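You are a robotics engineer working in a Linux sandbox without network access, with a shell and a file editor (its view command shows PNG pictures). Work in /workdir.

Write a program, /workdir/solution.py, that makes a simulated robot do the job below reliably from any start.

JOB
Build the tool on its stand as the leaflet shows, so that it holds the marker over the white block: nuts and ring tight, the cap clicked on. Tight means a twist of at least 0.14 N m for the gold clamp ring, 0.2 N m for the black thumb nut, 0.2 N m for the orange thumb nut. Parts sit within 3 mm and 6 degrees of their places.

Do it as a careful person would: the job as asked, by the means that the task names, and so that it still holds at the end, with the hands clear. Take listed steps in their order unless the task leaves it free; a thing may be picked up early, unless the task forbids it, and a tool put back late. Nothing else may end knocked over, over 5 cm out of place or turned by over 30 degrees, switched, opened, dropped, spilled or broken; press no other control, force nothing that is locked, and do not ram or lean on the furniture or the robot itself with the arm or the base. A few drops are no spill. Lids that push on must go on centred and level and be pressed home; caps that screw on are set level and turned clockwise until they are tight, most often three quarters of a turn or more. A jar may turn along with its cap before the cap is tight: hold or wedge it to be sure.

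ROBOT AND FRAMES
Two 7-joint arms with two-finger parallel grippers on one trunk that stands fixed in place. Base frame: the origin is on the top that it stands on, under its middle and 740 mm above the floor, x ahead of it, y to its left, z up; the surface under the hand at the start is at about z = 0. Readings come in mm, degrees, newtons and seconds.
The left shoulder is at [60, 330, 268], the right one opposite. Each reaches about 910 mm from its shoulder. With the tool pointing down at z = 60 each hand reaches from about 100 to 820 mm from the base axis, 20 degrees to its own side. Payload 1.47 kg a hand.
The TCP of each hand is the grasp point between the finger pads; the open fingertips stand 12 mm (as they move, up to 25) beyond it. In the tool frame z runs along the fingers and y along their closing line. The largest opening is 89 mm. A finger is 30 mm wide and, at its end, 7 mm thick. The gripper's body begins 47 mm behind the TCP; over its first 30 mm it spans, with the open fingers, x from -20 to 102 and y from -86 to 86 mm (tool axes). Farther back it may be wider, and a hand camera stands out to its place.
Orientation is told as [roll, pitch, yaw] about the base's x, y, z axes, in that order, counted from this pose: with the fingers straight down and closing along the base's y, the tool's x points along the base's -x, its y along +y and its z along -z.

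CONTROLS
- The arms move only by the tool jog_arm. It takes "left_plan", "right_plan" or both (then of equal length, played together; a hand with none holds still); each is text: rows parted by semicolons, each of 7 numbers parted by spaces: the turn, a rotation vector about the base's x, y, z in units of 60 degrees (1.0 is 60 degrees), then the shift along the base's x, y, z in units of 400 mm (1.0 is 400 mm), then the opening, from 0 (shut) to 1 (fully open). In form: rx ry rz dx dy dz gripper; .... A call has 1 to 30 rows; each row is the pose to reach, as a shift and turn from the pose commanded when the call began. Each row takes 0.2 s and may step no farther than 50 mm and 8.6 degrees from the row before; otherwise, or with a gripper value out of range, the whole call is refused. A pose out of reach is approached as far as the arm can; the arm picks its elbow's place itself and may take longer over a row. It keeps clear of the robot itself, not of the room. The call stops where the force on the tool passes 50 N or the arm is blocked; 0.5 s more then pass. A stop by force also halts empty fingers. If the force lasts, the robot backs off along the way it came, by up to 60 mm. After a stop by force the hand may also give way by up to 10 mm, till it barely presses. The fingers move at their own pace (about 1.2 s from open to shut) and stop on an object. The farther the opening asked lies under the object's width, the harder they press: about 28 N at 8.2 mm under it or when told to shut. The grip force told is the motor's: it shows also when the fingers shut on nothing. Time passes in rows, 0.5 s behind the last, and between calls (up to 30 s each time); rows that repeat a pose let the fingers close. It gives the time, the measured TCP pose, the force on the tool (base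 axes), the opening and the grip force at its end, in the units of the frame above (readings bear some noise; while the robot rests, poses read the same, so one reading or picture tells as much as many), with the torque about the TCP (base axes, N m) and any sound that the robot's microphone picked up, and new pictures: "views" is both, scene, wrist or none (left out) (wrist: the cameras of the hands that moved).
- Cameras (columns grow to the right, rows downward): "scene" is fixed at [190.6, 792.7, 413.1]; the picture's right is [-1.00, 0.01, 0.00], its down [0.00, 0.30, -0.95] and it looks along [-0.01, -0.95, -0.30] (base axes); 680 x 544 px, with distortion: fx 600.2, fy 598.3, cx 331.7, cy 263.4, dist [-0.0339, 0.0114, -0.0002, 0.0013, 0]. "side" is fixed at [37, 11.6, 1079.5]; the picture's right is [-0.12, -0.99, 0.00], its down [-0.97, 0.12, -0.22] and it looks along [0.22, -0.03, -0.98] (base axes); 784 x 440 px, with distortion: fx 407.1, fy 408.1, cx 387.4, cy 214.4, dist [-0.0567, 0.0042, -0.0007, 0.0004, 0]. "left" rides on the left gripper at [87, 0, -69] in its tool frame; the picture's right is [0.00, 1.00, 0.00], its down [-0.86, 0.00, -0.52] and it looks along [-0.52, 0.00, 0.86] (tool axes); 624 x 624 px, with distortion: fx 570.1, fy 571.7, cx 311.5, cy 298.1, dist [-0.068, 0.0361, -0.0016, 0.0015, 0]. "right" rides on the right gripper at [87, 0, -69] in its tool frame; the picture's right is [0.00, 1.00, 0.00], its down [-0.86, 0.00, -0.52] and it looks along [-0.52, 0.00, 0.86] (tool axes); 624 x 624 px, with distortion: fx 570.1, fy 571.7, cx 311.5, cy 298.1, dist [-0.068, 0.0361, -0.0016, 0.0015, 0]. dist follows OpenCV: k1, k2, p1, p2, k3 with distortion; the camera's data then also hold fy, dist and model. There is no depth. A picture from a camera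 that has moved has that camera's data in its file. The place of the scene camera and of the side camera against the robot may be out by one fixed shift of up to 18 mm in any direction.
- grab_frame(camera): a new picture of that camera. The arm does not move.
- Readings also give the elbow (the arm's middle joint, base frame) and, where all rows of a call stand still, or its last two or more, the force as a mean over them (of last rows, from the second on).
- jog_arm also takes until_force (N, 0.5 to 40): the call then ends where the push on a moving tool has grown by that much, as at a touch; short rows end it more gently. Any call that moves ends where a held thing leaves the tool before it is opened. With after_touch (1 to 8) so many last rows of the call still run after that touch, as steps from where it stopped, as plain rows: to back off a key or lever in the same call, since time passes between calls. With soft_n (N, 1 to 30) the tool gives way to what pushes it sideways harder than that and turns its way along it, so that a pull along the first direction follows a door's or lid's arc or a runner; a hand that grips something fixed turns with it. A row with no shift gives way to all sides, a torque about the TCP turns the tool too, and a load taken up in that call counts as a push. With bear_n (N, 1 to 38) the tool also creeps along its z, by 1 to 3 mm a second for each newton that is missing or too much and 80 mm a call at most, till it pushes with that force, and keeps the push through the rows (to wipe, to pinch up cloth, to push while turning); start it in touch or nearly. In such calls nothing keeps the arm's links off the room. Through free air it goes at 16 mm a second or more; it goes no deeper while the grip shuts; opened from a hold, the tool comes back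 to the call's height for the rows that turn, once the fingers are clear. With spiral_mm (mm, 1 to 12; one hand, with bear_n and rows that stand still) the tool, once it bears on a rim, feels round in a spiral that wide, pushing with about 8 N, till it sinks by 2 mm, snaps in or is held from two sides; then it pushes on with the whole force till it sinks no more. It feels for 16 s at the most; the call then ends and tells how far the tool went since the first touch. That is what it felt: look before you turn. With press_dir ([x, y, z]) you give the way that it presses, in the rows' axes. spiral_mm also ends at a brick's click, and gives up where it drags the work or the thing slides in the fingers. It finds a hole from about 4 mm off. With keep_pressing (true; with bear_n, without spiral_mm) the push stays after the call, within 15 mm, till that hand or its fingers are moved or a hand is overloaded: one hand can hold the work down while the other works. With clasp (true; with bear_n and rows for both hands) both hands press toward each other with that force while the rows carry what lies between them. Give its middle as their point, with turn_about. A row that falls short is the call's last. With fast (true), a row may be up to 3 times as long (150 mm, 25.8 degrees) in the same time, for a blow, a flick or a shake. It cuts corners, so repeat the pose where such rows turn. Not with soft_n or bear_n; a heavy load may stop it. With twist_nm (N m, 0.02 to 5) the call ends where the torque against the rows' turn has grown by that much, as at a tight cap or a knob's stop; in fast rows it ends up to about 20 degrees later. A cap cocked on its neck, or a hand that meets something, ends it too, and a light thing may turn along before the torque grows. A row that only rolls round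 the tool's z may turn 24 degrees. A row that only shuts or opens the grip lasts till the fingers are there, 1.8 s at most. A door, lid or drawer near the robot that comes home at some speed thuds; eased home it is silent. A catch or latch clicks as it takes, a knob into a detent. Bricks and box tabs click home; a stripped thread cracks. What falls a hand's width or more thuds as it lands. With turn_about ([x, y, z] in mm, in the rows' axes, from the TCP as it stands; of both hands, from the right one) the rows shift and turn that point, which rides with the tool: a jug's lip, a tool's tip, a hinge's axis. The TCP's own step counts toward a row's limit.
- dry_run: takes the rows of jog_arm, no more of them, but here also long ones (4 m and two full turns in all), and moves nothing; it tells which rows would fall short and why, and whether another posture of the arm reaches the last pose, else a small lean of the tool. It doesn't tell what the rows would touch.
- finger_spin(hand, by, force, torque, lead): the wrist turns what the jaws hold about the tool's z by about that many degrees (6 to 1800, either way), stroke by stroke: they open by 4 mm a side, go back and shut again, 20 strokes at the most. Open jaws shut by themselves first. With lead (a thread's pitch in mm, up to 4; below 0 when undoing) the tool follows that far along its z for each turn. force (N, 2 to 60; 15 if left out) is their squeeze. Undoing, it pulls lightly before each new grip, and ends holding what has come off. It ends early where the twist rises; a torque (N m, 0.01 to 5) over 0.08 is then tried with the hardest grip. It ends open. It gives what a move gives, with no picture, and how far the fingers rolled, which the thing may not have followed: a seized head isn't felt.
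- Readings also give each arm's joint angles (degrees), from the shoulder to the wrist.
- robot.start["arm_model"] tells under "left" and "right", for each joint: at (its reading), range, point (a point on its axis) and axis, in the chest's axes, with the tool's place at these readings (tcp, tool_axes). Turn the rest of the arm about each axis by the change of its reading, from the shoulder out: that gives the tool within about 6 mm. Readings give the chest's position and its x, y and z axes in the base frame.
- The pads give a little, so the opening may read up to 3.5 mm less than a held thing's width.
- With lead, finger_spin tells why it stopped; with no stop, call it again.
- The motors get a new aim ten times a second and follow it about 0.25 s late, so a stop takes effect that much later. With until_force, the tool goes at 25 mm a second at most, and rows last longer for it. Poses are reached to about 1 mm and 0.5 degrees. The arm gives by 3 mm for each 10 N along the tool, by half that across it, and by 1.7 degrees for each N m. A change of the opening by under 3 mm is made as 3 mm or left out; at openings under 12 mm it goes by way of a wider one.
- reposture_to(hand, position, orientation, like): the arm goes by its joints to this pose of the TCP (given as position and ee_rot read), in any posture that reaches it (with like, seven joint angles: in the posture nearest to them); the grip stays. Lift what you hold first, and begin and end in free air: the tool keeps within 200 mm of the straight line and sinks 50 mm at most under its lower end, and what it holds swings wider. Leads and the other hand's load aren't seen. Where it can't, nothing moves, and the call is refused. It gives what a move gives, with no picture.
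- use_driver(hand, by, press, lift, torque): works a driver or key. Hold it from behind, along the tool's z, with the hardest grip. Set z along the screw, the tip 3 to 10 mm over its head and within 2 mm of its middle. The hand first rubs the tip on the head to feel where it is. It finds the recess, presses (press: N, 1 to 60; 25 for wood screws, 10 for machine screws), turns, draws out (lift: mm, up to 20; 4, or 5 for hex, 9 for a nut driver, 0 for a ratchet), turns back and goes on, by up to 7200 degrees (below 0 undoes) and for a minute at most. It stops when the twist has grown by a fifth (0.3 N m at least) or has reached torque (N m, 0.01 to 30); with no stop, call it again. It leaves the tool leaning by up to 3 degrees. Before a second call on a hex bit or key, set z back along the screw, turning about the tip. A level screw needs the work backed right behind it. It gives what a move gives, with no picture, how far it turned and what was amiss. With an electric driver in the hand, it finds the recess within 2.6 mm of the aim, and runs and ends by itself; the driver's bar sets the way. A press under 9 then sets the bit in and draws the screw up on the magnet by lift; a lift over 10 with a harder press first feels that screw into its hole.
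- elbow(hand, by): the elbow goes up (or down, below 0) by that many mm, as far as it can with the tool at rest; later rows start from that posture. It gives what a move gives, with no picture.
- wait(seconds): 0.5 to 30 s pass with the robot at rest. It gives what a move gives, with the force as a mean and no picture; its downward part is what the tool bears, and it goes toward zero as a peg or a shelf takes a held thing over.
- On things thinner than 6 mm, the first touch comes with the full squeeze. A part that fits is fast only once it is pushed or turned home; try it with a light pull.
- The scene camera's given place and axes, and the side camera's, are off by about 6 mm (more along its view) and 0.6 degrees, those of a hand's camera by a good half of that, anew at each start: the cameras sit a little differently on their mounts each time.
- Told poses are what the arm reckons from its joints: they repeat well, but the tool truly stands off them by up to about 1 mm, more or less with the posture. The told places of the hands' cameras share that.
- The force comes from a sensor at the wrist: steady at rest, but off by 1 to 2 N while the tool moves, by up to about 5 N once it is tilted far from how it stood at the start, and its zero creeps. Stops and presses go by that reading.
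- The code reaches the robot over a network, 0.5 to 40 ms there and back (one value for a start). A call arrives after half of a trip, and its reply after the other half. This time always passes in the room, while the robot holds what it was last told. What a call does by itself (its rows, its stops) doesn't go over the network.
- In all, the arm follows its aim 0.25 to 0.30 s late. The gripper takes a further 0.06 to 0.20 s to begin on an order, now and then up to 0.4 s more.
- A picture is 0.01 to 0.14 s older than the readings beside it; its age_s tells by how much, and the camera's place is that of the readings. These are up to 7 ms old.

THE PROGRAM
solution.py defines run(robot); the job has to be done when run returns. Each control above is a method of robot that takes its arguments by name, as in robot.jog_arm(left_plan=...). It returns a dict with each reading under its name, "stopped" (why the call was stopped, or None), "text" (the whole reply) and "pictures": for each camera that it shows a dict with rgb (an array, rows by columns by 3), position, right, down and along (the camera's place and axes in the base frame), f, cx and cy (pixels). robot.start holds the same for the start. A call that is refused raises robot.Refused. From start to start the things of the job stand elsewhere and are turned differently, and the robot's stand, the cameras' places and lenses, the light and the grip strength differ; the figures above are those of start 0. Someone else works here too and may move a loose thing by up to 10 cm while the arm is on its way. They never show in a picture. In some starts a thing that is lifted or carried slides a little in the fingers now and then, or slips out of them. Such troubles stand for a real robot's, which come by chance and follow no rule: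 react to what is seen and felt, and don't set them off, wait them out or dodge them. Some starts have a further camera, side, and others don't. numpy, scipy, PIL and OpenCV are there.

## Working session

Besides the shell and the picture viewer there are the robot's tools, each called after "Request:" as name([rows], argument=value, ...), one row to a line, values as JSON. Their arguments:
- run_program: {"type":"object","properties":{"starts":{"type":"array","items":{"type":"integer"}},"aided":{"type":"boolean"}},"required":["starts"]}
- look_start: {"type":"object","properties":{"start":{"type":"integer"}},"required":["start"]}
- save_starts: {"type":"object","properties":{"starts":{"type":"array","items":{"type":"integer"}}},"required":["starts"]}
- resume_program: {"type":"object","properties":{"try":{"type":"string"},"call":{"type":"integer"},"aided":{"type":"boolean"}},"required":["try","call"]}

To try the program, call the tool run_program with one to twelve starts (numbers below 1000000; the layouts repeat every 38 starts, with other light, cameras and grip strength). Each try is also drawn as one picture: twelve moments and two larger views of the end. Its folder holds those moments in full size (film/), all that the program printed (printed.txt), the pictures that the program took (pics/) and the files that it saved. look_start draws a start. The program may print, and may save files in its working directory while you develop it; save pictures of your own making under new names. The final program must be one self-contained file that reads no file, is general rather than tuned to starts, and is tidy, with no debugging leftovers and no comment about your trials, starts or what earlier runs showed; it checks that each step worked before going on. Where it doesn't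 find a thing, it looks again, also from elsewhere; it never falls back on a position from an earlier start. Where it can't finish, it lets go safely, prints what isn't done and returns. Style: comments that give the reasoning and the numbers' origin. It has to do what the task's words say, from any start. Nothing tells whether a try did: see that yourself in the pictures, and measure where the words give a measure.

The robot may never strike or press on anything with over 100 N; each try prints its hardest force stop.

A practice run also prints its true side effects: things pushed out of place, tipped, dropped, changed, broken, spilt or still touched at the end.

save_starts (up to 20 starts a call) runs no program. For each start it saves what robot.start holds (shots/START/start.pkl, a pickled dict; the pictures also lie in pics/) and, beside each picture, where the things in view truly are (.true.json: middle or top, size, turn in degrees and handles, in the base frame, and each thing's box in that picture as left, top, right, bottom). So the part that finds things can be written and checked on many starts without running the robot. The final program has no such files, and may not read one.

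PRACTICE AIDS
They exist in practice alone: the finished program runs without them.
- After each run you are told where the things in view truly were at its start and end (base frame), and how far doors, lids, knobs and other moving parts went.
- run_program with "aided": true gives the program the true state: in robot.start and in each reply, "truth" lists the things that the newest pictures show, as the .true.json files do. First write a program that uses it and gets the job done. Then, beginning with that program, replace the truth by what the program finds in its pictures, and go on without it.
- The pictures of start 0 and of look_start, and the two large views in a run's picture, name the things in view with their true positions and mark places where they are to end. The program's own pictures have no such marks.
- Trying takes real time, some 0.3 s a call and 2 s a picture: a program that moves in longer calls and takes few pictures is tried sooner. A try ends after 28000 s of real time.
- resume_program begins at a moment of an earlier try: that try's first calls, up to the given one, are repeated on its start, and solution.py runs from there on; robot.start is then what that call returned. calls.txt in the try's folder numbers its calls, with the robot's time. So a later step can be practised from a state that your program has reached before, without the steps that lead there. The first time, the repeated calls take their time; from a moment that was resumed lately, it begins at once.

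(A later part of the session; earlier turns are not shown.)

```bash
cd /workdir; cat src/e_hand.py src/d_arm.py
```

```text
# ---------------------------------------------------------------- clearance and moves

class Thing:
    """A part or a piece of furniture, at the pose where it was last seen. It moves along with its base."""

    def __init__(self, kind, T, base=None):
        self.kind, self.shape, self.pose, self.base = kind, SHAPES[kind], T, base
        self.placed = self.lost = False

    @property
    def middle(self):
        return carry(self.pose, self.shape.middle)


def ball_skin(count=160):
    z = np.linspace(-1, 1, count)
    angle = np.arange(count) * np.pi * (3 - np.sqrt(5))
    return np.c_[np.sqrt(1 - z * z) * np.cos(angle), np.sqrt(1 - z * z) * np.sin(angle), z]


def box_corners(boxes):
    return np.concatenate([list(itertools.product(*box.T)) for box in boxes])


def lowest(boxes, T):
    return carry(T, box_corners(boxes))[:, 2].min()


def box_gap(boxes, T, points):
    """How near the points come to boxes that are given in the frame T (up to 60 mm)."""
    local = carry(inverse(T), points)
    local = local[((local > boxes.min((0, 1)) - 60) & (local < boxes.max((0, 1)) + 60)).all(1)]
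    outside = np.maximum(boxes[:, None, 0] - local, local - boxes[:, None, 1]).clip(0)
    return float(np.sqrt((outside * outside).sum(-1).min(initial=3600)))


def swept(boxes, travel):
    """The room that the boxes take when the tool comes in along its z."""
    return boxes - np.array([(0, 0, travel), (0, 0, 0)])


def backed(T, distance):
    return T @ pose(z=-distance)


# The robot refuses a move that brings a hand within about 200 mm of the other arm's shoulder.
SHOULDER_ROOM = np.concatenate([hoop(165, z, 48) for z in range(230, 701, 20)])
COLUMN_SKIN = np.concatenate([hoop(60, z, 48) + (*column, 0) for column in COLUMNS for z in range(0, 320, 8)])


def column_cost(T, opening):
    """The robot keeps a gripper 70 mm, give or take 10, from a column's axis."""
    if norm(T[:2, 3] - COLUMNS).min() > 290:
        return 0.0
    gap = box_gap(hand_boxes(opening), T, COLUMN_SKIN)
    return 10 * max(1 - gap / 25, 0) ** 2 if gap > 0 else np.inf


class Surroundings:
    """All that one arm must keep clear of, as points: the things, and the other arm.

    A plan for later moves leaves that arm out, as it will have made way by then. For a part
    that lies on something, that top is the floor, and what is lower doesn't count.
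    """

    def __init__(self, hand, skip=(), later=False, floor=0.0):
        self.hand, self.floor, other = hand, floor, hand.other
        clouds = [carry(t.pose, t.shape.skin) for t in hand.cell.known(without=[hand.load, *skip])]
        clouds.append(SHOULDER_ROOM + other.arm.shoulder * (1, 1, 0))
        if not later:
            clouds += [middle + r * ball_skin() for middle, r in zip(other.arm.balls(other.joints), other.arm.ball_radius)]
            clouds.append(carry(other.pose, box_corners(hand_boxes(other.width))))
        points = np.concatenate(clouds)
        self.points, self.tree = points[points[:, 2] > floor + 1], cKDTree(points, balanced_tree=False)

    def gap(self, boxes, T):
        return box_gap(boxes, T, self.points)

    def arm_gap(self, joints):
        """The room round the links from the elbow on; the upper arm only sweeps over its own column."""
        arm = self.hand.arm
        balls = arm.balls(joints)[..., 5:, :]
        distance = np.minimum(self.tree.query(balls, distance_upper_bound=150)[0], balls[..., 2])
        return (distance - arm.ball_radius[5:]).min(-1)

    def tool_gap(self, T, opening):
        """The room round the gripper and its load, the table included."""
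        return min(self.hand.lowest_point(T, opening), *(self.gap(*solid) for solid in self.hand.bulk(T, opening)))

    def posture(self, poses, opening=FULL_OPENING):
        """The easiest posture at the first pose from which the arm can pass through the rest, and its cost."""
        arm, later, total = self.hand.arm, None, None
        for T in poses[::-1]:
            joints = arm.postures(T)
            joints = joints[np.argsort(arm.strain(joints))[:30]]
            if not len(joints):
                return np.inf, None
            gap = self.arm_gap(joints)
            cost = (arm.strain(joints) + np.where(gap > 5, (1 - gap / 50).clip(0) * 3, np.inf)) / len(poses)
            if later is not None:
                change = np.abs(joints[:, None] - later)
                cost += (total + (change[..., [0, 2, 4]].max(-1) / 30) ** 2
                         + np.where(change.max(-1) > 110, np.inf, 0)).min(1)
            later, total = joints, cost
        return float(total.min()) + max(column_cost(T, opening) for T in poses), later[total.argmin()]


def between(A, B, count):
    """Poses on the straight way from A to B, in count steps."""
    twist = np.r_[B[:3, 3] - A[:3, 3], np.radians(turn_between(A, B))]
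    return [twisted(A, twist * k / count, A[:3, 3]) for k in range(1, count + 1)]


GIVE = 0.5              # how far a push leaves the tool behind its aim, in mm for each newton
OVER_PARTS = 114.0      # the hands cross the bench above the tallest loose part, the body (108 mm)


class Hand:
    """One arm with its gripper and camera."""

    def __init__(self, cell, side):
        self.cell, self.side = cell, side
        chest = pose(*cell.readings["chest position"])
        chest[:3, :3] = np.transpose(cell.readings["chest axes"])
        self.arm = Arm(cell.readings["arm_model"][side], chest)
        self.mount = np.eye(4)
        self.aim = self.pose            # the pose last commanded, from which rows count
        self.opening = FULL_OPENING     # as last asked; 0 when it grips
        self.load = self.hold = None    # what it holds, and that thing's pose in the tool frame
        self.seen = self.held = None    # that pose as the camera shows it, and the opening read on gripping
        self.pick = None                # how and where it was taken
        self.way_out = None             # in a tight place: the direction out, and how far along it the free air begins
        self.failures = []              # tool poses at which something went wrong

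    def reading(self, name):
        return np.array(self.cell.readings[f"{self.side}_{name}"], float)

    @property
    def other(self):
        return self.cell.hands[self is self.cell.hands[0]]

    @property
    def pose(self):
        return pose(*self.reading("position"), *self.reading("ee_rot")[::-1]) @ DOWN

    @property
    def joints(self):
        return self.reading("joint angles")

    @property
    def width(self):
        return float(self.reading("grip_width"))

    def bulk(self, T, opening):
        """The boxes round the gripper and its load at the tool pose T, each set with its frame."""
        return [(hand_boxes(opening), T)] + ([(self.load.shape.bounds, T @ self.hold)] if self.load else [])

    def lowest_point(self, T, opening):
        return min(lowest(*solid) for solid in self.bulk(T, opening))

    def distrust(self, T):
        """The extra cost of a pose like those that failed before."""
        return 3 * sum(alike(T, failure, 25, 25) for failure in self.failures)

    def look(self):
        picture = self.cell.call("grab_frame", camera=self.side)["pictures"][self.side]
        return View(picture, self, self.width)

    def plan(self, rows):
        """jog_arm's text for (pose, opening) rows."""
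        numbers = [np.r_[turn_between(self.aim, T) / 60, (T[:3, 3] - self.aim[:3, 3]) / 400, min(opening / FULL_OPENING, 1)]
                   for T, opening in rows]
        return {f"{self.side}_plan": "; ".join(" ".join(f"{n:.6f}" for n in row) for row in numbers)}

    def act(self, control, aim=None, **arguments):
        """Call a control that moves this hand. Friction leaves it up to 0.7 mm off its aim; if it
        is farther off, or was stopped, or finds its own way, the robot has taken a new aim where it is."""
        reply = self.cell.call(control, **arguments)
        kept = (aim is not None and not reply["stopped"] and norm(aim[:3, 3] - self.pose[:3, 3]) < 1.5 + 0.4 * norm(self.reading("force"))
                and norm(turn_between(aim, self.pose)) < 1.5)
        self.aim = aim if kept else shifted(self.pose, z=-GIVE * self.reading("force")[2] * ("bear_n" in arguments))
        if self.load and ("left the tool" in str(reply["stopped"]) or self.width < self.held - 3.5):
            thing, self.load = self.load, None
            thing.pose, thing.lost = self.pose @ self.hold, True
            raise Trouble(f"the {thing.kind} slipped out of the fingers")
        return reply

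    def jog(self, rows, **options):
        """Play (pose, opening) rows. Returns why they were stopped, or None."""
        aim = None if "bear_n" in options else rows[-1][0]
        self.opening = rows[-1][1]
        return self.act("jog_arm", aim, views="none", **self.plan(rows), **options)["stopped"]

    def rows(self, stops, step):
        """Poses on the straight ways from stop to stop; a row may turn by 8.6 degrees at most."""
        poses = [self.aim]
        for T in stops:
            count = max(norm(T[:3, 3] - poses[-1][:3, 3]) / step, norm(turn_between(poses[-1], T)) / 8)
            poses += between(poses[-1], T, int(np.clip(np.ceil(count), 1, 28)))
        return poses[1:]

    def move(self, T, step=40.0, within=5.0):
        """Go straight to T through free air, and get within so many mm and degrees of it."""
        stopped = self.jog([(P, self.opening) for P in self.rows([T], step) + [T]])
        if stopped or not alike(self.pose, T, within, within):
            raise Blocked(f"the {self.side} hand did not get through: {stopped or 'out of reach'}")

    def enter(self, outward):
        """Note the way out, before going from here into a tight place."""
        self.way_out = np.array(outward), np.dot(outward, self.aim[:3, 3])

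    def leave(self, farther=0.0):
        """Go back out; it does no harm if the arm falls a little short."""
        outward, level = self.way_out
        self.move(shifted(self.aim, *outward * max(level + farther - outward @ self.aim[:3, 3], 0)), 25, np.inf)
        self.way_out = None

    def feel(self, stops, force, step=4.0):
        """Go through the stops until the push has grown by the force. Returns whether it touched."""
        return bool(self.jog([(P, self.opening) for P in self.rows(stops, step)], until_force=force))

    def set_fingers(self, opening):
        self.jog([(self.aim, opening)] * 2)

    def bear(self, force, rows=3, **options):
        """Creep down until the tool pushes with the force."""
        self.jog([(self.aim, self.opening)] * rows, bear_n=force, press_dir=[0, 0, -1], **options)

    def roll(self, angle, pace, **options):
        """Turn about the tool's axis, clockwise from above, by so many degrees a row."""
        count = int(np.ceil(abs(angle) / pace))
        return self.jog([(self.aim @ pose(yaw=angle * k / count), self.opening) for k in range(1, count + 1)], **options)

    def exit(self, T, joints, level, around, opening):
        """A straight way from T up to a level, and a little aside if that gives more room or reach.

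        Returns the pose and the posture at its end, or None.
        """
        best, least = (-np.inf, None), min(around.tool_gap(T, opening), 10) - 1
        for aside in np.r_[[(0, 0, 0)], hoop(60, 0, 8), hoop(130, 0, 8), hoop(220, 0, 8)]:
            P = shifted(T, *aside[:2], max(level - T[2, 3], 0))
            if norm(P[:3, 3] - T[:3, 3]) < 3:
                P, posture = T, joints
            else:
                postures = self.arm.postures(P)
                postures = postures[np.abs(postures - joints).max(1) < 60]
                if not len(postures):
                    continue
                posture = postures[(norm(postures - joints) / 30 + self.arm.strain(postures)).argmin()]
            strained = max(self.arm.strain(posture) - self.arm.strain(joints), 0)
            merit = min(around.tool_gap(P, opening), 25) - norm(aside) / 15 - 4 * strained
            if merit > best[0] and all(around.tool_gap(Q, opening) >= least for Q in between(T, P, 8)):
                best = merit, (P, posture)
            if best[0] > 21:
                break
        return best[1]

    def route(self, T, joints, around, floor, opening):
        """The lowest clear way to T: up, across by the joints, and down. Returns the ends and the postures across."""
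        arm = self.arm

        def clear(a, b):
            """A move by the joints may stray a little from the straight joint path, so it gets 20 mm of room."""
            path = np.linspace(a, b, int(np.abs(b - a).max() / 4) + 2)
            if around.arm_gap(path).min() < 5:
                return False
            poses = arm.tool(path)
            least = max(min(20, *(around.tool_gap(poses[k], opening) - 2 for k in (0, -1))), 7)
            return all(around.tool_gap(P, opening) > least for P in poses)

        floor = max(min(self.pose[2, 3], T[2, 3]), floor)
        if norm(T[:2, 3] - self.pose[:2, 3]) > 20 or norm(turn_between(self.pose, T)) > 20:
            floor = max(floor, *(P[2, 3] - self.lowest_point(P, opening) + OVER_PARTS for P in (self.pose, T)))
        for detour, level in itertools.product((False, True), np.arange(floor, floor + 420, 40)):
            ends = self.exit(self.pose, self.joints, level, around, opening), self.exit(T, joints, level, around, opening)
            if None in ends:
                continue
            (up, over), stops = zip(*ends)
            if detour:      # by way of an easy posture, 350 mm out from the shoulder
                toward = np.radians(np.mean([stop[0] + stop[2] for stop in stops]) * arm.axes[0, 2])
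                spot = arm.shoulder[:2] + 350 * np.array([np.cos(toward), np.sin(toward)])
                easy = around.posture([tool_pose((*spot, max(level, 380)), np.degrees(toward) + 180)])[1]
                stops = stops[0], easy, stops[1]
            if stops[1] is not None and all(clear(a, b) for a, b in zip(stops, stops[1:])):
                return up, stops, over
        raise Trouble(f"no clear way for the {self.side} hand")

    def reposture(self, T, joints):
        angles = Rotation.from_matrix((T @ DOWN)[:3, :3]).as_euler("xyz", degrees=True)
        reply = self.act("reposture_to", T, hand=self.side, position=T[:3, 3].tolist(),
                         orientation=angles.tolist(), like=joints.tolist())
        if reply["stopped"]:
            raise Blocked(f"the {self.side} arm was stopped: {reply['stopped']}")

    def travel(self, T, joints=None, floor=0.0, opening=None):
        """Go to a pose in free air, in the given posture or else the easiest, crossing no lower than the floor."""
        around = Surroundings(self)
        joints = around.posture([T])[1] if joints is None else joints
        if joints is None:
            raise Trouble(f"out of the {self.side} hand's reach")
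        if opening is not None and opening < self.opening - 1:
            self.set_fingers(opening)
        # reposture_to wants the tool near the straight line, so a wide swing goes in legs of so many degrees.
        for leg in (70, 35, 20):
            up, stops, over = self.route(T, joints, around, floor, max(self.width, opening or 0))
            legs = [q for a, b in zip(stops, stops[1:])
                    for q in np.linspace(a, b, int(np.abs(b - a)[:6].max() / leg) + 2)[1:]]
            try:
                if norm(up[:3, 3] - self.pose[:3, 3]) > 1:
                    self.move(up)
                if opening is not None and opening > self.opening + 1:
                    self.set_fingers(opening)
                for q in legs[:-1]:
                    self.reposture(self.arm.tool(q), q)
                self.reposture(over, legs[-1])
                if over is not T:
                    self.move(T)
                return
            except Blocked as why:
                print(f"{why}; trying a higher way")
                floor = up[2, 3] + 40
        raise Trouble(f"the {self.side} hand can't get there")


class Cell:
    """The robot, its latest readings, and what is known of the bench."""

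    def __init__(self, robot):
        self.robot, self.readings = robot, robot.start
        self.hands = [Hand(self, side) for side in ("left", "right")]
        self.things = [Thing("trunk", pose())]
        self.sounds = []

    def call(self, control, **arguments):
        try:
            reply = getattr(self.robot, control)(**arguments)
        except self.robot.Refused as why:
            raise Blocked(f"{control} was refused: {why}") from why
        self.readings = reply if "left_position" in reply else self.readings
        self.sounds.append(str(reply.get("heard", "")))
        return reply

    def all_of(self, kind):
        return [thing for thing in self.things if thing.kind == kind]

    @property
    def stand(self):
        return next(iter(self.all_of("stand")), None)

    def known(self, without=()):
        return [thing for thing in self.things if not thing.lost and thing not in without]

    def solids(self, without=()):
        """The things that may hide others in a picture, as (shape, pose) pairs."""
        return [(t.shape, t.pose) for t in self.known(without) if t.kind != "walls"]

    def move(self, thing, T):
        """Note a thing's new pose, and that of all that rides on it."""
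        for rider in self.things:
            if rider.base is thing:
                self.move(rider, T @ inverse(thing.pose) @ rider.pose)
        thing.pose = T

    def on_bench(self, points):
        """The bench reaches 650 mm to each side of the stand; until that is found, the middle is searched."""
        x, y = self.stand.pose[:2, 3] if self.stand else (100, 0)
        return (np.abs(points[:, 1] - y) < (630 if self.stand else 400)) & (points[:, 0] < x + 380) & (points[:, 0] > -60)

    def make_way(self, hand, floor=0.0):
        """Park the other hand high up, out on its own side."""
        other = hand.other
        side = np.sign(other.arm.shoulder[1])
        if other.pose[2, 3] > 430 and side * other.pose[1, 3] > 480:
            return
        around = Surroundings(other)
        for azimuth in (85, 70, 55, 40):
            spot = other.arm.shoulder[:2] + carry(pose(yaw=side * azimuth), (270, 0, 0))[:2]
            T = tool_pose((*spot, 460), side * (azimuth + 110))
            cost, joints = around.posture([T])
            if cost < 1 and around.tool_gap(T, FULL_OPENING) > 45:
                other.travel(T, joints, floor)
                return
        raise Trouble(f"no room to park the {other.side} hand")

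# ---------------------------------------------------------------- arm kinematics

def turning(axis, angles):
    """Rotation matrices about one axis, for an array of angles in radians."""
    K = np.cross(np.eye(3), axis)
    angles = np.asarray(angles)[..., None, None]
    return np.eye(3) + np.sin(angles) * K + (1 - np.cos(angles)) * (K @ K)


def apply(matrices, vectors):
    return (matrices @ vectors[..., None])[..., 0]


def turn_onto(axis, p, q):
    """The angle about the axis that turns p toward q."""
    return np.arctan2((np.cross(axis, p) * q).sum(-1), (p * q).sum(-1) - (p @ axis) * (q @ axis))


def turns_giving(axis, p, q, product):
    """The two angles about the axis at which p, once turned, has this dot product with q (nan if none)."""
    size = norm(np.cross(axis, p)) * norm(np.cross(axis, q))
    cosine = (product - (p @ axis) * (q @ axis)) / np.maximum(size, 1e-9)
    spread = np.arccos(np.where(np.abs(cosine) <= 1.001, np.clip(cosine, -1, 1), np.nan))
    return turn_onto(axis, p, q) + np.multiply.outer((-1, 1), spread)


class Arm:
    """One arm's joints, as robot.start["arm_model"] tells them."""

    def __init__(self, model, chest):
        self.at, self.limits = np.array(model["at"]), np.array(model["range"])
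        self.axes = np.array(model["axis"]) @ chest[:3, :3].T
        self.axes /= norm(self.axes)[:, None]
        self.points = carry(chest, model["point"])
        home = np.eye(4)
        home[:3, :3] = Rotation.from_matrix(np.transpose(model["tool_axes"])).as_matrix()
        home[:3, 3] = model["tcp"]
        self.home = chest @ home
        self.shoulder, upper, elbow, wrist, _, flange = self.points[1:]
        knuckle = flange - 97 * self.home[:3, 2]
        # Balls round the links: the joint that each rides behind, its middle and its radius.
        housing = self.shoulder + 65 * self.axes[1] * self.axes[0, 2]
        balls = ([(1, p, 55) for p in (housing, housing + 0.3 * (upper - self.shoulder))]
                 + [(2, p, 58) for p in np.linspace(self.shoulder, upper, 5)[1:]] + [(3, elbow, 75)]
                 + [(3, p, r) for p, r in zip(np.linspace(elbow, wrist, 7)[1:], (85, 75, 62, 55, 55, 58))]
                 + [(5, knuckle, 52), (5, flange, 45)])
        self.ball_joint, self.ball_middle, self.ball_radius = (np.array(column) for column in zip(*balls))

    def links(self, joints):
        """How each link has moved from the model's own posture, for an array of postures."""
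        angles = np.radians(joints - self.at)
        moves, total = [], np.eye(4)
        for k in range(7):
            step = np.zeros(angles.shape[:-1] + (4, 4))
            step[..., :3, :3] = turning(self.axes[k], angles[..., k])
            step[..., :3, 3] = self.points[k] - step[..., :3, :3] @ self.points[k]
            step[..., 3, 3] = 1
            total = total @ step
            moves.append(total)
        return np.stack(moves, -3)

    def tool(self, joints):
        return self.links(joints)[..., 6, :, :] @ self.home

    def balls(self, joints):
        moves = self.links(joints)[..., self.ball_joint, :, :]
        return apply(moves[..., :3, :3], self.ball_middle) + moves[..., :3, 3]

    def postures(self, T):
        """All postures that reach a tool pose, 2 degrees inside the limits.

        Joint 7 is stepped through, beginning where the arm lies in one upright
        plane. For each step the others follow in closed form, as the axes of
        joints 1 to 3 meet in the shoulder and those of 5 and 6 in the wrist.
        """
        a, shoulder, elbow, wrist = self.axes, self.shoulder, self.points[3], self.points[4]
        G = T @ inverse(self.home)
        outward = G[:3, :3].T @ ((T[:3, 3] - shoulder) * (1, 1, 0))
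        t7 = np.pi / 2 - turn_onto(a[6], a[5], outward) + np.radians(np.arange(0, 360, 6.0))
        back = turning(a[6], -t7)
        R = G[:3, :3] @ back
        span = carry(G, back @ (wrist - self.points[6]) + self.points[6]) - shoulder
        forearm, upper = wrist - elbow, shoulder - elbow
        t4 = turns_giving(a[3], forearm, upper, (forearm @ forearm + upper @ upper - norm(span) ** 2) / 2)
        span4, span6 = forearm - turning(a[3], -t4) @ upper, apply(R.swapaxes(-1, -2), span)
        t6 = turns_giving(a[5], span6, a[4], span4 @ a[4])
        t5 = turn_onto(a[4], apply(turning(a[5], t6), span6), span4)
        R3 = R @ (turning(a[3], t4) @ turning(a[4], t5) @ turning(a[5], t6)).swapaxes(-1, -2)
        t2 = turns_giving(a[1], a[2], a[0], R3 @ a[2] @ a[0])
        t1 = turn_onto(a[0], turning(a[1], t2) @ a[2], R3 @ a[2])
        rest = (turning(a[0], t1) @ turning(a[1], t2)).swapaxes(-1, -2) @ R3
        t3 = turn_onto(a[2], a[3], rest @ a[3])
        joints = np.degrees(np.stack(np.broadcast_arrays(t1, t2, t3, t4, t5, t6, t7), -1)).reshape(-1, 7) + self.at
        middle = self.limits.mean(1)
        joints = wrap(joints[~np.isnan(joints).any(1)] - middle) + middle
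        return joints[self.slack(joints).min(1) > 2]

    def slack(self, joints):
        return np.minimum(joints - self.limits[:, 0], self.limits[:, 1] - joints)

    def strain(self, joints):
        """Near 0 for an easy posture: elbow up, arm in one plane, no joint near its end.

        A wrist that is bent backward costs much, as the way out of that posture tips the load.
        """
        near_end = np.maximum(1 - self.slack(joints) / (20, 20, 20, 14, 20, 20, 25), 0) ** 2
        stretched = np.maximum(1 - (joints[..., 3] - 20) / 25, 0) ** 2     # the arm is straight at about 23 degrees
        return 4 * near_end.sum(-1) + 3 * stretched + ((joints[..., [2, 4]] / 50) ** 2).sum(-1) + 12 * (joints[..., 5] < 0)
```

```bash
cd /workdir; cat dev/hooks.py dev/r1.py dev/lg.sh dev/sf.py; cat src/a_head.py
```

```text
# ---- development hooks
import pickle, time, base64, traceback, sys, io, builtins
np.set_printoptions(precision=2, suppress=True, linewidth=220)
class D: n = 0; cell = None; file = None; fits = []; t0 = time.time(); looks = []; truth = {}; robot = None; steps = []; model = None; cams = {}; before = None
def log(*a):
    if D.file is None: D.file = open('log.txt', 'w')
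    builtins.print(*[round(float(x), 2) if isinstance(x, (float, np.floating)) else x for x in a], file=D.file, flush=True)
def print(*a):
    builtins.print('#%d' % D.n, *[str(x)[:150] for x in a]); log('PRINT', *a)
def P(T):
    return None if T is None else '[%.1f %.1f %.1f y%.1f t%.1f]' % (*T[:3, 3], yaw_of(T), tilt_of(T))
_call = Cell.call
def _logged_call(self, control, **k):
    D.cell = self
    if D.before: k = D.before(self, control, k)
    try: r = _call(self, control, **k)
    except Trouble as e:
        D.n += 1; log('  #%d' % D.n, control, 'REFUSED', e); raise
    D.n += 1
    side = k.get('hand') or k.get('camera') or ('left' if 'left_plan' in k else 'right')
    if control == 'grab_frame':
        if 'truth' in r: D.truth[D.n] = r['truth']
        log('  #%d look %s' % (D.n, side)); return r
    extra = {a: b for a, b in k.items() if not a.endswith('_plan') and a not in ('views', 'hand', 'position', 'orientation', 'like', 'press_dir')}
    if control == 'dry_run': log('  #%d dry' % D.n, r['text'][:200]); return r
    known = ('time_s', 'chest', 'left_', 'right_')
    more = [l for l in r['text'].split('\n') if l and not l.startswith(known) and 'joints allow' not in l]
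    log('  #%d t%.0f/%.0f %s %s' % (D.n, r['time_s'], time.time() - D.t0, control[:3], side[0]), len(k.get(side + '_plan', '').split(';')), extra or '', r[side + '_position'], r[side + '_ee_rot'],
        'F', r[side + '_force'], 'M', r[side + '_torque'], 'w', r[side + '_grip_width'], r[side + '_gripper_force'], 'q', ','.join('%.0f' % x for x in r[side + '_joint angles']), *more)
    return r
Cell.call = _logged_call
_look = Hand.look
def _numbered_look(self):
    v = _look(self); v.n = D.n; D.looks.append(D.n); D.cams[D.n] = (self.side, self.mount.copy(), v.opening, v.tool[:3, 3].copy()); return v
Hand.look = _numbered_look
KIND = {id(s): k for k, s in SHAPES.items()}
def note(view, who, shape, T0, T, s, **more):
    D.fits.append(dict(n=getattr(view, 'n', 0), side=view.hand.side, mount=view.hand.mount.copy(), opening=view.opening, who=who, kind=KIND.get(id(shape)), T0=T0, T=T, sup=s, **{'riders': [], 'others': [], **more}))
_fit = fit
def fit(view, shape, T, free=ON_TABLE, reaches=(6, 4, 3, 2, 2), others=(), axes=None, riders=()):
    R, s = _fit(view, shape, T, free, reaches, others, axes, riders)
    who = sys._getframe(1).f_code.co_name
    if who not in ('search', '<listcomp>', 'calibrate'):
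        A = (np.eye(4) if axes is None else axes)[:3, :3]
        log('    fit', who, KIND.get(id(shape)), 'sup %.2f' % s, 'd', A.T @ (carry(R, shape.middle) - carry(T, shape.middle)), A.T @ turn_between(T, R))
        note(view, who, shape, T, R, s, free=free, axes=axes, reaches=reaches, riders=[(KIND.get(id(a)), b) for a, b in riders], others=[(KIND.get(id(a)), b) for a, b in others])
    return R, s
_search = search
def search(view, kind, around, radius, count=4, others=()):
    r = _search(view, kind, around, radius, count, others)
    if radius < 300:
        log('    search', kind, radius, [(round(float(s), 2), (T[:2, 3] - around).round(1).tolist()) for s, T in r])
        for s, T in r[:1]: note(view, 'search', SHAPES[kind], T, T, s, others=[(KIND.get(id(a)), b) for a, b in others])
    return r
_polish = polish
def polish(clues, shape, T, *a, **k):
    s, R = _polish(clues, shape, T, *a, **k)
    who = sys._getframe(1).f_code.co_name
    if who not in ('best_pose', '<listcomp>'):
        log('    polish', who, KIND.get(id(shape)), '%.2f' % s, P(T), '->', P(R))
        for c in clues: note(c.view, who, shape, T, R, s)
    return s, R
_best_pose = best_pose
def best_pose(clues, kind, centre):
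    s, T = _best_pose(clues, kind, centre); log('    best_pose', kind, centre, '%.2f' % s, P(T))
    for c in clues if T is not None else (): note(c.view, 'best%d' % len(D.fits), SHAPES[kind], T, T, s)
    return s, T
_leads = leads
def leads(*a):
    r = _leads(*a); log('    leads', [(round(float(m), 2), p.round().tolist(), int(v)) for m, p, v in r]); return r
_plan = plan
def plan(cell, step, starts, relays=None):
    if relays is not None: return _plan(cell, step, starts, relays)
    t = time.time(); r = cost, thing, pick, spot = _plan(cell, step, starts)
    log('  PLAN %s cost %.1f (%.1fs)' % (step.kind, cost, time.time() - t), *(() if pick is None else (pick.hand.side, 'pick %.1f pitch %d graze %s open %.0f' % (pick.cost, pick.pitch, pick.grazing, pick.opening), 'thing', P(thing.pose), 'spot', P(spot))))
    return r
def _announce(name):
    f = globals()[name]
    def g(*a, **k):
        log(' >', name, *[getattr(x, 'kind', '') for x in a if hasattr(x, 'kind')]); return f(*a, **k)
    globals()[name] = g
for _name in ('find', 'set_down', 'install', 'tighten', 'press_home', 'check', 'true_up', 'recover', 'lower'): _announce(_name)
_find = find
def find(cell, thing):
    snapshot(cell, D.steps, 'find%d' % D.n)
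    _find(cell, thing); log('  FOUND', thing.kind, P(thing.pose), 'middle', thing.middle, 'in rack' * bool(thing.base)); builtins.print('#%d found' % D.n, thing.kind, P(thing.pose))
CLASSES = {c.__name__: c for c in (Thing, Step, Hand, Cell, Pick, Arm)}
class Saver(pickle.Pickler):
    def persistent_id(self, o):
        if isinstance(o, type) and CLASSES.get(o.__name__) is o: return 'c', o.__name__
        if isinstance(o, Shape): return 's', KIND[id(o)]
        if o is D.robot: return 'r', 0
class Loader(pickle.Unpickler):
    def persistent_load(self, p):
        return CLASSES[p[1]] if p[0] == 'c' else SHAPES[p[1]] if p[0] == 's' else D.robot
def snapshot(cell, steps, name):
    keep = cell.readings; cell.readings = {k: v for k, v in keep.items() if k not in ('pictures', 'truth')}
    f = io.BytesIO(); Saver(f).dump((cell, [{k: s.__dict__[k] for k in ('thing', 'turned', 'begun')} for s in steps])); cell.readings = keep
    pickle.dump(dict(n=D.n, blob=f.getvalue(), done=getattr(D, 'done', 0)), open('state_%s.pkl' % name, 'wb'))
    pickle.dump((D.fits, D.looks, D.cams), open('fits.pkl', 'wb')); pickle.dump(D.truth, open('truth.pkl', 'wb'))
def restore(robot, st):
    D.robot = robot; cell, saved = Loader(io.BytesIO(st['blob'])).load()
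    steps = leaflet(cell.stand)
    for s, d in zip(steps, saved): s.__dict__.update(d)
    D.n, D.done = st['n'], st['done']
    return cell, steps

def run(robot):
    steps = []; D.robot = robot; D.done = 0
    try:
        if STATE:
            cell, steps = restore(robot, pickle.loads(base64.b64decode(STATE)))
        else:
            cell = Cell(robot); Survey(cell).run()
            steps = leaflet(cell.stand)
            for t in cell.things: log(t.kind, P(t.pose), 'LOST' * t.lost)
        D.steps = steps
        for k, step in list(enumerate(steps))[D.done:LAST]:
            snapshot(cell, steps, k); log('STEP', k, step.kind, 'at call', D.n)
            do_step(cell, step); D.done = k + 1
        print('built')
    except Exception as e:
        log(traceback.format_exc()); print('ENDED at step %d' % D.done, repr(e))
    if steps: snapshot(cell, steps, 'end')
    for h in cell.hands:
        log(h.side, h.mount[:3, 3], turn_between(np.eye(4), h.mount))
        if D.done == 17: cell.make_way(h)
#!/bin/bash
# lg.sh run from-pattern [n]
awk "/$2/{f=1} f" /workdir/runs/$1/log.txt | grep -v "genexpr\|^  File\|^    [a-z~^]* *[a-z_.]*(\|~~~\|^Traceback" | sed 's/, /,/g; s/stopped in row/STOP/; s/(left hand): //; s/(right hand): //; s/the force on the tool changed by as.*/force/' | cut -c1-${W:-190} | head -${3:-60}
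"""sf.py run [call numbers...]: overlay of the logged fits -> view/a.png"""
from lib import *
from mont import mont
run=sys.argv[1]; fits,looks,cams=pickle.load(open(f"/workdir/runs/{run}/fits.pkl","rb")); ims=[];lab=[]
zoom=int(os.environ.get('Z',40)); size=int(os.environ.get('S',400))
for a in sys.argv[2:]:
    n=int(a.rstrip('r')); F=[f for f in fits if f['n']==n]
    if a.endswith('r') or not F:
        ims.append(cv2.resize(cv2.rotate((255*(picture(run,n,'')['rgb'][:,:,::-1]/255.)**.7).astype(np.uint8),cv2.ROTATE_180),(size,size),interpolation=cv2.INTER_AREA)); lab.append(a); continue
    last={}
    for f in F: last[f['who'],f['kind']]=f
    for f in last.values():
        ims.append(overlay(view_of(run,f),[(f['kind'],f['T'])]+[(k,f['T']@inverse(f['T0'])@T) for k,T in f['riders']],zoom,size)); lab.append(f"{n} {f['who']} {f['kind']} {f['sup']:.2f}")
mont(ims,'/workdir/view/a.png',min(len(ims),int(os.environ.get('C',4))),1,lab)
"""Build the marker tool on its test stand, in the leaflet's order.

The hand cameras find every part by fitting a wire model of it to the edges in
their pictures. Each part is picked from above, measured again in the fingers,
set on its place with a watch on the force, and then checked in a picture.

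Units are mm, degrees and newtons. A pose is a 4 x 4 matrix. The sizes of the
parts, the gripper and the furniture were measured in close hand-camera
pictures taken from several sides.
"""
import collections
import functools
import itertools

import cv2
import numpy as np
from numpy.linalg import inv as inverse
from scipy import fft
from scipy.spatial import ConvexHull, cKDTree
from scipy.spatial.transform import Rotation


class Trouble(Exception):
    """A move or a check went wrong; the step may be tried again."""


class Blocked(Trouble):
    """The arm could not go the chosen way; another way may do."""


# ---------------------------------------------------------------- geometry

def pose(x=0.0, y=0.0, z=0.0, yaw=0.0, pitch=0.0, roll=0.0):
    T = np.eye(4)
    T[:3, :3] = Rotation.from_euler("xyz", [roll, pitch, yaw], degrees=True).as_matrix()
    T[:3, 3] = x, y, z
    return T


def carry(T, points):
    return np.asarray(points, float) @ T[:3, :3].T + T[:3, 3]


def shifted(T, x=0.0, y=0.0, z=0.0):
    """T moved along the base's axes."""
    out = T.copy()
    out[:3, 3] += x, y, z
    return out


def twisted(T, twist, centre):
    """T turned about a point by twist[3:] (a rotation vector in radians) and moved by twist[:3]."""
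    step = np.eye(4)
    step[:3, :3] = Rotation.from_rotvec(twist[3:]).as_matrix()
    step[:3, 3] = centre - step[:3, :3] @ centre + twist[:3]
    return step @ T


def turned(T, yaw, centre):
    """T turned about the upright through a point."""
    return twisted(T, np.array([0, 0, 0, 0, 0, np.radians(yaw)]), np.asarray(centre, float))


def turn_between(A, B):
    """The rotation vector (degrees, base axes) that takes A's axes to B's."""
    return Rotation.from_matrix(B[:3, :3] @ A[:3, :3].T).as_rotvec(degrees=True)


def yaw_of(T):
    return np.degrees(np.arctan2(T[1, 0], T[0, 0]))


def tilt_of(T):
    return np.degrees(np.arccos(np.clip(T[2, 2], -1, 1)))


def alike(A, B, distance, angle):
    return norm(A[:3, 3] - B[:3, 3]) < distance and norm(turn_between(A, B)) < angle


def wrap(angle, period=360.0):
    return (angle + period / 2) % period - period / 2


def norm(v):
    return np.linalg.norm(v, axis=-1)


def rectangle(x0, x1, y0, y1, z):
    return np.array([(x0, y0, z), (x1, y0, z), (x1, y1, z), (x0, y1, z)], float)


def hoop(r, z, count=16):
    a = np.arange(count) * 2 * np.pi / count
    return np.c_[r * np.cos(a), r * np.sin(a), np.full(count, z)]


def skin_of(corners, gap):
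    """Points all over the convex hull of some corners, about a gap apart."""
    points = []
    for triangle in corners[ConvexHull(corners).simplices]:
        count = int(norm(triangle - np.roll(triangle, 1, 0)).max() / gap) + 1
        i, j = np.triu_indices(count + 1)
        points.append(np.c_[i, j - i, count - j] / count @ triangle)
    points = np.concatenate(points)
    return np.r_[corners, points[np.unique((points / gap).round(), axis=0, return_index=True)[1]]]


def faces_of(corners):
    """The planes (outward normal, offset) of the convex hull of some points."""
    return np.unique(ConvexHull(corners).equations.round(4), axis=0)


def blocked(solids, points, eye, slack=0.3):
    """Which points are hidden from the eye by convex solids, each shrunk by the slack."""
    hidden = np.zeros(len(points), bool)
    for faces in solids:
        height = points @ faces[:, :3].T + faces[:, 3] + slack
        rate = (eye - points) @ faces[:, :3].T
        at = -height / np.where(rate == 0, 1e-9, rate)
        hidden |= np.where(rate >= 0, at, 1).min(1) > np.where(rate < 0, at, 0).max(1).clip(0)
    return hidden


DOWN = pose(pitch=180)      # the tool's axes with the fingers straight down


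def tool_pose(point, yaw, pitch=0.0):
    """Fingers down at a point; yaw is the way the hand's camera faces."""
    return pose(*point, yaw=yaw, pitch=pitch) @ DOWN
```

```bash
cd /workdir; for s in 29 32 34 35; do echo == $s; grep -n "fingers closed\|slipped\|no way\|did not get\|PICK\|plan" runs/041_start$s/printed.txt | head -30 | cut -c1-260; done
```

```text
== 29
1:#244 the fingers closed to 0 mm on the black nut
3:#260 the fingers closed to 0 mm on the black nut
5:#272 the left hand did not get through: out of reach
6:#285 the black nut slipped out of the fingers
8:#297 the left hand did not get through: out of reach
11:#319 no way to take the black nut
12:#319 no way to take the black nut
13:#319 no way to take the black nut
14:#319 no way to take the black nut
== 32
1:#141 the post slipped out of the fingers
3:#292 the fingers closed to 0 mm on the black nut
5:#310 the fingers closed to 0 mm on the black nut
7:#328 the fingers closed to 0 mm on the black nut
10:#351 the fingers closed to 0 mm on the black nut
12:#363 the left hand did not get through: out of reach
13:#375 the fingers closed to 0 mm on the black nut
15:#393 the fingers closed to 0 mm on the black nut
17:#411 the fingers closed to 0 mm on the black nut
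19:#429 the fingers closed to 0 mm on the black nut
== 34
1:#296 the black nut slipped out of the fingers
3:#314 the fingers closed to 0 mm on the black nut
5:#333 the fingers closed to 0 mm on the black nut
7:#353 the fingers closed to 0 mm on the black nut
9:#373 the fingers closed to 0 mm on the black nut
11:#395 the fingers closed to 0 mm on the black nut
13:#417 the fingers closed to 0 mm on the black nut
15:#436 the fingers closed to 0 mm on the black nut
17:#454 the fingers closed to 0 mm on the black nut
19:#473 the fingers closed to 0 mm on the black nut
== 35
1:#239 the black nut slipped out of the fingers
3:#262 the black nut slipped out of the fingers
5:#277 no way to take the black nut
6:#277 no way to take the black nut
7:#277 no way to take the black nut
8:#277 no way to take the black nut
9:#277 no way to take the black nut
10:#277 no way to take the black nut
11:#277 no way to take the black nut
12:#277 no way to take the black nut
```

```bash
cd /workdir; W=230 dev/lg.sh 041_start32 "STEP 6" 70
```

```text
STEP 6 black nut at call 283
  PLAN black nut cost 9.4 (9.0s) left pick 3.1 pitch -30 graze False open 42 thing [212.9 351.6 -0.0 y5.9 t0.0] spot [200.0 -125.3 0.0 y150.0 t0.0]
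  #284 t566/703 jog l 2  [290.5,106.5,241.4] [0.1,0.1,-90.2] F [0.5,-0.2,-0.7] M [0.04,0.06,0.01] w 41.6 0.1 q 41,-30,2,142,1,68,133
  #285 t569/706 rep l 1  [277.7,358.3,141.7] [0.1,-30.1,-174.0] F [1.1,0.8,-0.2] M [-0.11,0.15,0.06] w 41.6 0.0 q -10,-16,3,148,0,78,-2
  #286 t570/706 jog l 2  [277.6,358.3,139.4] [0.0,-30.0,-174.0] F [1.1,0.8,-0.3] M [-0.1,0.15,0.07] w 41.6 0.0 q -10,-16,3,148,0,78,-2
  #287 look left
    fit relocate black nut sup 0.88 d [-0.36 -0.6   0.  ] [  0.    -0.   -14.65]
  #288 t571/708 jog l 4  [224.5,352.0,48.9] [0.0,-30.1,-174.0] F [1.1,0.8,-0.2] M [-0.11,0.14,0.06] w 41.6 0.1 q -10,-12,3,163,0,58,-1
  #289 look left
    fit relocate black nut sup 0.81 d [ 0.32  0.24 -0.  ] [-0.    0.    1.89]
  #290 t572/710 jog l 2  [225.7,352.9,49.3] [0.0,-30.0,-174.0] F [1.0,0.9,-0.1] M [-0.11,0.13,0.07] w 41.6 0.0 q -10,-11,3,163,0,58,-1
  #291 t574/711 jog l 3 {'until_force': 8} [220.1,352.1,39.3] [0.0,-30.0,-174.0] F [1.3,0.9,-0.2] M [-0.11,0.16,0.08] w 41.6 0.0 q -10,-10,3,164,0,56,-1
  #292 t575/712 jog l 2  [221.1,352.2,40.1] [0.0,-29.8,-174.0] F [2.8,0.9,2.7] M [-0.11,0.1,0.08] w 0.0 22.9 q -10,-10,3,164,0,56,-1
PRINT the fingers closed to 0 mm on the black nut
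 > recover
  #293 t577/714 jog l 2  [220.2,352.1,39.2] [0.0,-29.8,-174.0] F [1.1,1.0,-0.2] M [-0.12,0.16,0.08] w 8.0 0.1 q -10,-10,3,164,0,56,-1
  #294 t578/715 jog l 6  [277.2,357.8,139.4] [0.0,-29.8,-174.0] F [1.1,0.7,-0.3] M [-0.1,0.16,0.05] w 8.0 0.2 q -10,-16,3,148,0,78,-1
 > find black nut
  #295 t580/717 jog l 2  [277.2,357.9,139.1] [0.0,-29.8,-174.0] F [1.1,0.9,-0.3] M [-0.11,0.16,0.06] w 88.8 0.1 q -10,-16,3,148,0,78,-1
  #296 t582/718 rep l 1  [252.3,282.9,214.7] [-0.2,-0.1,119.7] F [0.6,0.0,-0.6] M [0.01,0.09,0.01] w 88.8 0.0 q 14,-61,-0,163,-0,78,-46
  #297 look left
  #298 t584/720 rep l 1  [281.1,391.2,215.1] [-0.3,-0.1,-150.0] F [0.4,-0.2,-0.7] M [0.04,0.06,0.01] w 88.8 0.1 q -15,-51,0,159,-0,72,15
  #299 look left
  #300 t588/724 rep l 1  [209.6,353.1,229.0] [-0.1,20.0,-29.8] F [0.8,0.2,-0.1] M [-0.03,0.11,0.04] w 88.8 0.0 q -4,-53,7,156,-4,94,150
  #301 look left
    leads [(0.24,[198.0,346.0,16.0],3),(0.16,[-47.0,196.0,5.0],1),(0.14,[-47.0,516.0,5.0],1),(0.14,[-47.0,571.0,5.0],1),(0.1,[313.0,236.0,5.0],1),(0.1,[-47.0,481.0,5.0],1)]
    best_pose black nut [197.82 346.22  16.  ] 0.75 [198.4 345.8 -1.6 y59.0 t5.1]
    polish settle black nut 0.69 [197.8 345.9 0.0 y163.3 t0.0] -> [197.8 346.1 0.0 y162.2 t0.0]
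  FOUND black nut [197.8 346.1 0.0 y162.2 t0.0] middle [197.77 346.07   7.15] 
  PLAN black nut cost 9.8 (15.0s) left pick 3.5 pitch -30 graze False open 42 thing [197.8 346.1 0.0 y162.2 t0.0] spot [200.0 -125.3 0.0 y150.0 t0.0]
  #302 t599/748 jog l 2  [209.6,353.1,228.8] [-0.1,19.9,-29.9] F [0.9,0.3,0.0] M [-0.03,0.13,0.05] w 41.6 0.0 q -4,-53,7,156,-4,94,150
  #303 t603/751 rep l 1  [245.9,389.9,142.1] [0.0,-30.2,-137.7] F [0.9,1.1,-0.5] M [-0.18,0.14,0.03] w 41.6 0.0 q -33,-22,6,153,10,79,10
  #304 t604/752 jog l 2  [245.9,389.6,139.0] [0.0,-30.2,-137.7] F [1.2,1.2,-0.6] M [-0.19,0.17,0.03] w 41.6 0.0 q -33,-22,6,154,10,78,10
  #305 look left
    fit relocate black nut sup 0.92 d [ 1.06  0.87 -0.  ] [ 0.   -0.   -8.97]
  #306 t605/754 jog l 4  [207.7,355.3,49.0] [-0.1,-30.2,-137.7] F [0.9,1.2,-0.6] M [-0.19,0.16,0.03] w 41.6 0.0 q -30,-17,8,168,14,58,9
  #307 look left
    fit relocate black nut sup 0.74 d [-0.71 -0.19 -0.  ] [ -0.     0.   -10.24]
  #308 t606/756 jog l 2  [208.0,355.3,49.1] [0.0,-30.2,-137.7] F [1.0,1.2,-0.7] M [-0.19,0.18,0.02] w 41.6 0.1 q -30,-17,8,168,14,58,9
  #309 t607/757 jog l 3 {'until_force': 8} [203.6,351.8,39.4] [-0.1,-30.2,-137.7] F [1.1,1.2,-0.5] M [-0.19,0.17,0.03] w 41.6 0.1 q -30,-16,9,169,15,56,9
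  #310 t608/759 jog l 2  [203.4,351.7,39.1] [-0.1,-30.2,-137.7] F [1.1,1.2,-0.5] M [-0.19,0.17,0.03] w 0.0 22.2 q -30,-16,9,169,15,56,9 STOP 2 the held thing left the tool; the commanded pose is now the measured one
PRINT the fingers closed to 0 mm on the black nut
 > recover
  #311 t610/760 jog l 2  [203.4,351.7,39.1] [-0.1,-30.2,-137.7] F [1.1,1.2,-0.4] M [-0.17,0.17,0.02] w 8.0 0.1 q -30,-16,9,169,15,56,9
  #312 t612/761 jog l 6  [245.8,390.5,139.3] [0.0,-30.2,-137.7] F [1.1,1.3,-0.8] M [-0.2,0.19,0.03] w 8.0 0.1 q -32,-22,5,154,9,78,10
 > find black nut
  #313 t614/763 jog l 2  [245.9,390.3,139.1] [-0.1,-30.2,-137.8] F [1.1,1.3,-0.6] M [-0.2,0.18,0.03] w 88.8 0.0 q -32,-22,5,154,9,78,10
  #314 t616/764 rep l 1  [237.8,278.3,214.5] [-0.1,-0.1,119.8] F [0.5,-0.2,-0.3] M [0.02,0.08,0.01] w 88.8 0.1 q 16,-64,0,164,-0,80,-44
  #315 look left
  #316 t618/766 rep l 1  [266.8,386.2,214.9] [0.2,-0.4,-149.9] F [0.5,-0.1,-0.5] M [0.01,0.06,0.01] w 88.8 0.1 q -16,-55,0,161,0,75,14
  #317 look left
  #318 t621/769 rep l 1  [194.5,348.9,229.7] [-0.1,20.0,-30.1] F [0.9,0.2,-0.1] M [-0.03,0.12,0.04] w 88.8 0.1 q -9,-58,12,157,-1,96,146
  #319 look left
    leads [(0.23,[188.0,337.0,28.0],3),(0.17,[-57.0,192.0,5.0],1),(0.15,[-52.0,577.0,5.0],1),(0.15,[-57.0,517.0,5.0],1),(0.1,[313.0,237.0,5.0],1),(0.09,[-47.0,112.0,5.0],1)]
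    best_pose black nut [188.12 336.74  28.  ] 0.74 [183.5 336.2 -1.6 y56.2 t5.8]
    polish settle black nut 0.68 [182.7 336.4 0.0 y170.6 t0.0] -> [182.4 336.4 0.0 y170.3 t0.0]
  FOUND black nut [182.4 336.4 0.0 y170.3 t0.0] middle [182.4  336.44   7.15] 
  PLAN black nut cost 9.8 (11.0s) left pick 3.5 pitch -30 graze False open 42 thing [182.4 336.4 0.0 y170.3 t0.0] spot [200.0 -125.3 0.0 y150.0 t0.0]
  #320 t635/789 jog l 2  [194.5,349.0,229.6] [-0.2,20.0,-30.1] F [0.8,0.1,-0.1] M [-0.02,0.11,0.03] w 41.6 0.1 q -9,-58,12,157,-1,96,146
  #321 t639/791 rep l 1  [246.5,342.6,142.3] [0.0,-30.0,-174.6] F [1.1,1.0,-0.1] M [-0.13,0.15,0.09] w 41.6 0.0 q -1,-23,-4,154,-1,79,2
  #322 t640/791 jog l 2  [246.8,342.4,139.1] [-0.1,-30.0,-174.5] F [1.3,1.1,-0.1] M [-0.14,0.17,0.09] w 41.6 0.0 q -1,-23,-4,154,-1,79,2
  #323 look left
    fit relocate black nut sup 0.84 d [ 0.86 -0.25  0.  ] [ 0.   -0.   -4.63]
  #324 t641/793 jog l 4  [195.2,337.4,48.6] [-0.1,-30.0,-174.5] F [1.3,1.1,0.0] M [-0.14,0.17,0.09] w 41.6 0.1 q -1,-18,-4,169,-0,59,2
  #325 look left
    fit relocate black nut sup 0.78 d [-0.34  0.17 -0.  ] [-0.    0.    2.06]
  #326 t642/795 jog l 2  [195.5,337.5,48.8] [-0.1,-30.0,-174.5] F [1.3,1.0,-0.1] M [-0.13,0.18,0.08] w 41.6 0.0 q -1,-18,-4,169,-0,59,2
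  #327 t643/795 jog l 3 {'until_force': 8} [189.9,337.4,38.8] [-0.1,-30.0,-174.5] F [1.3,1.2,0.0] M [-0.16,0.16,0.09] w 41.6 0.1 q -1,-16,-4,170,-1,56,2
  #328 t645/796 jog l 2  [189.6,337.4,38.7] [-0.1,-30.1,-174.5] F [1.1,1.2,-0.5] M [-0.16,0.19,0.09] w 0.0 22.8 q -1,-16,-4,170,-1,56,2 STOP 2 the held thing left the tool; the commanded pose is now the measured one
PRINT the fingers closed to 0 mm on the black nut
```

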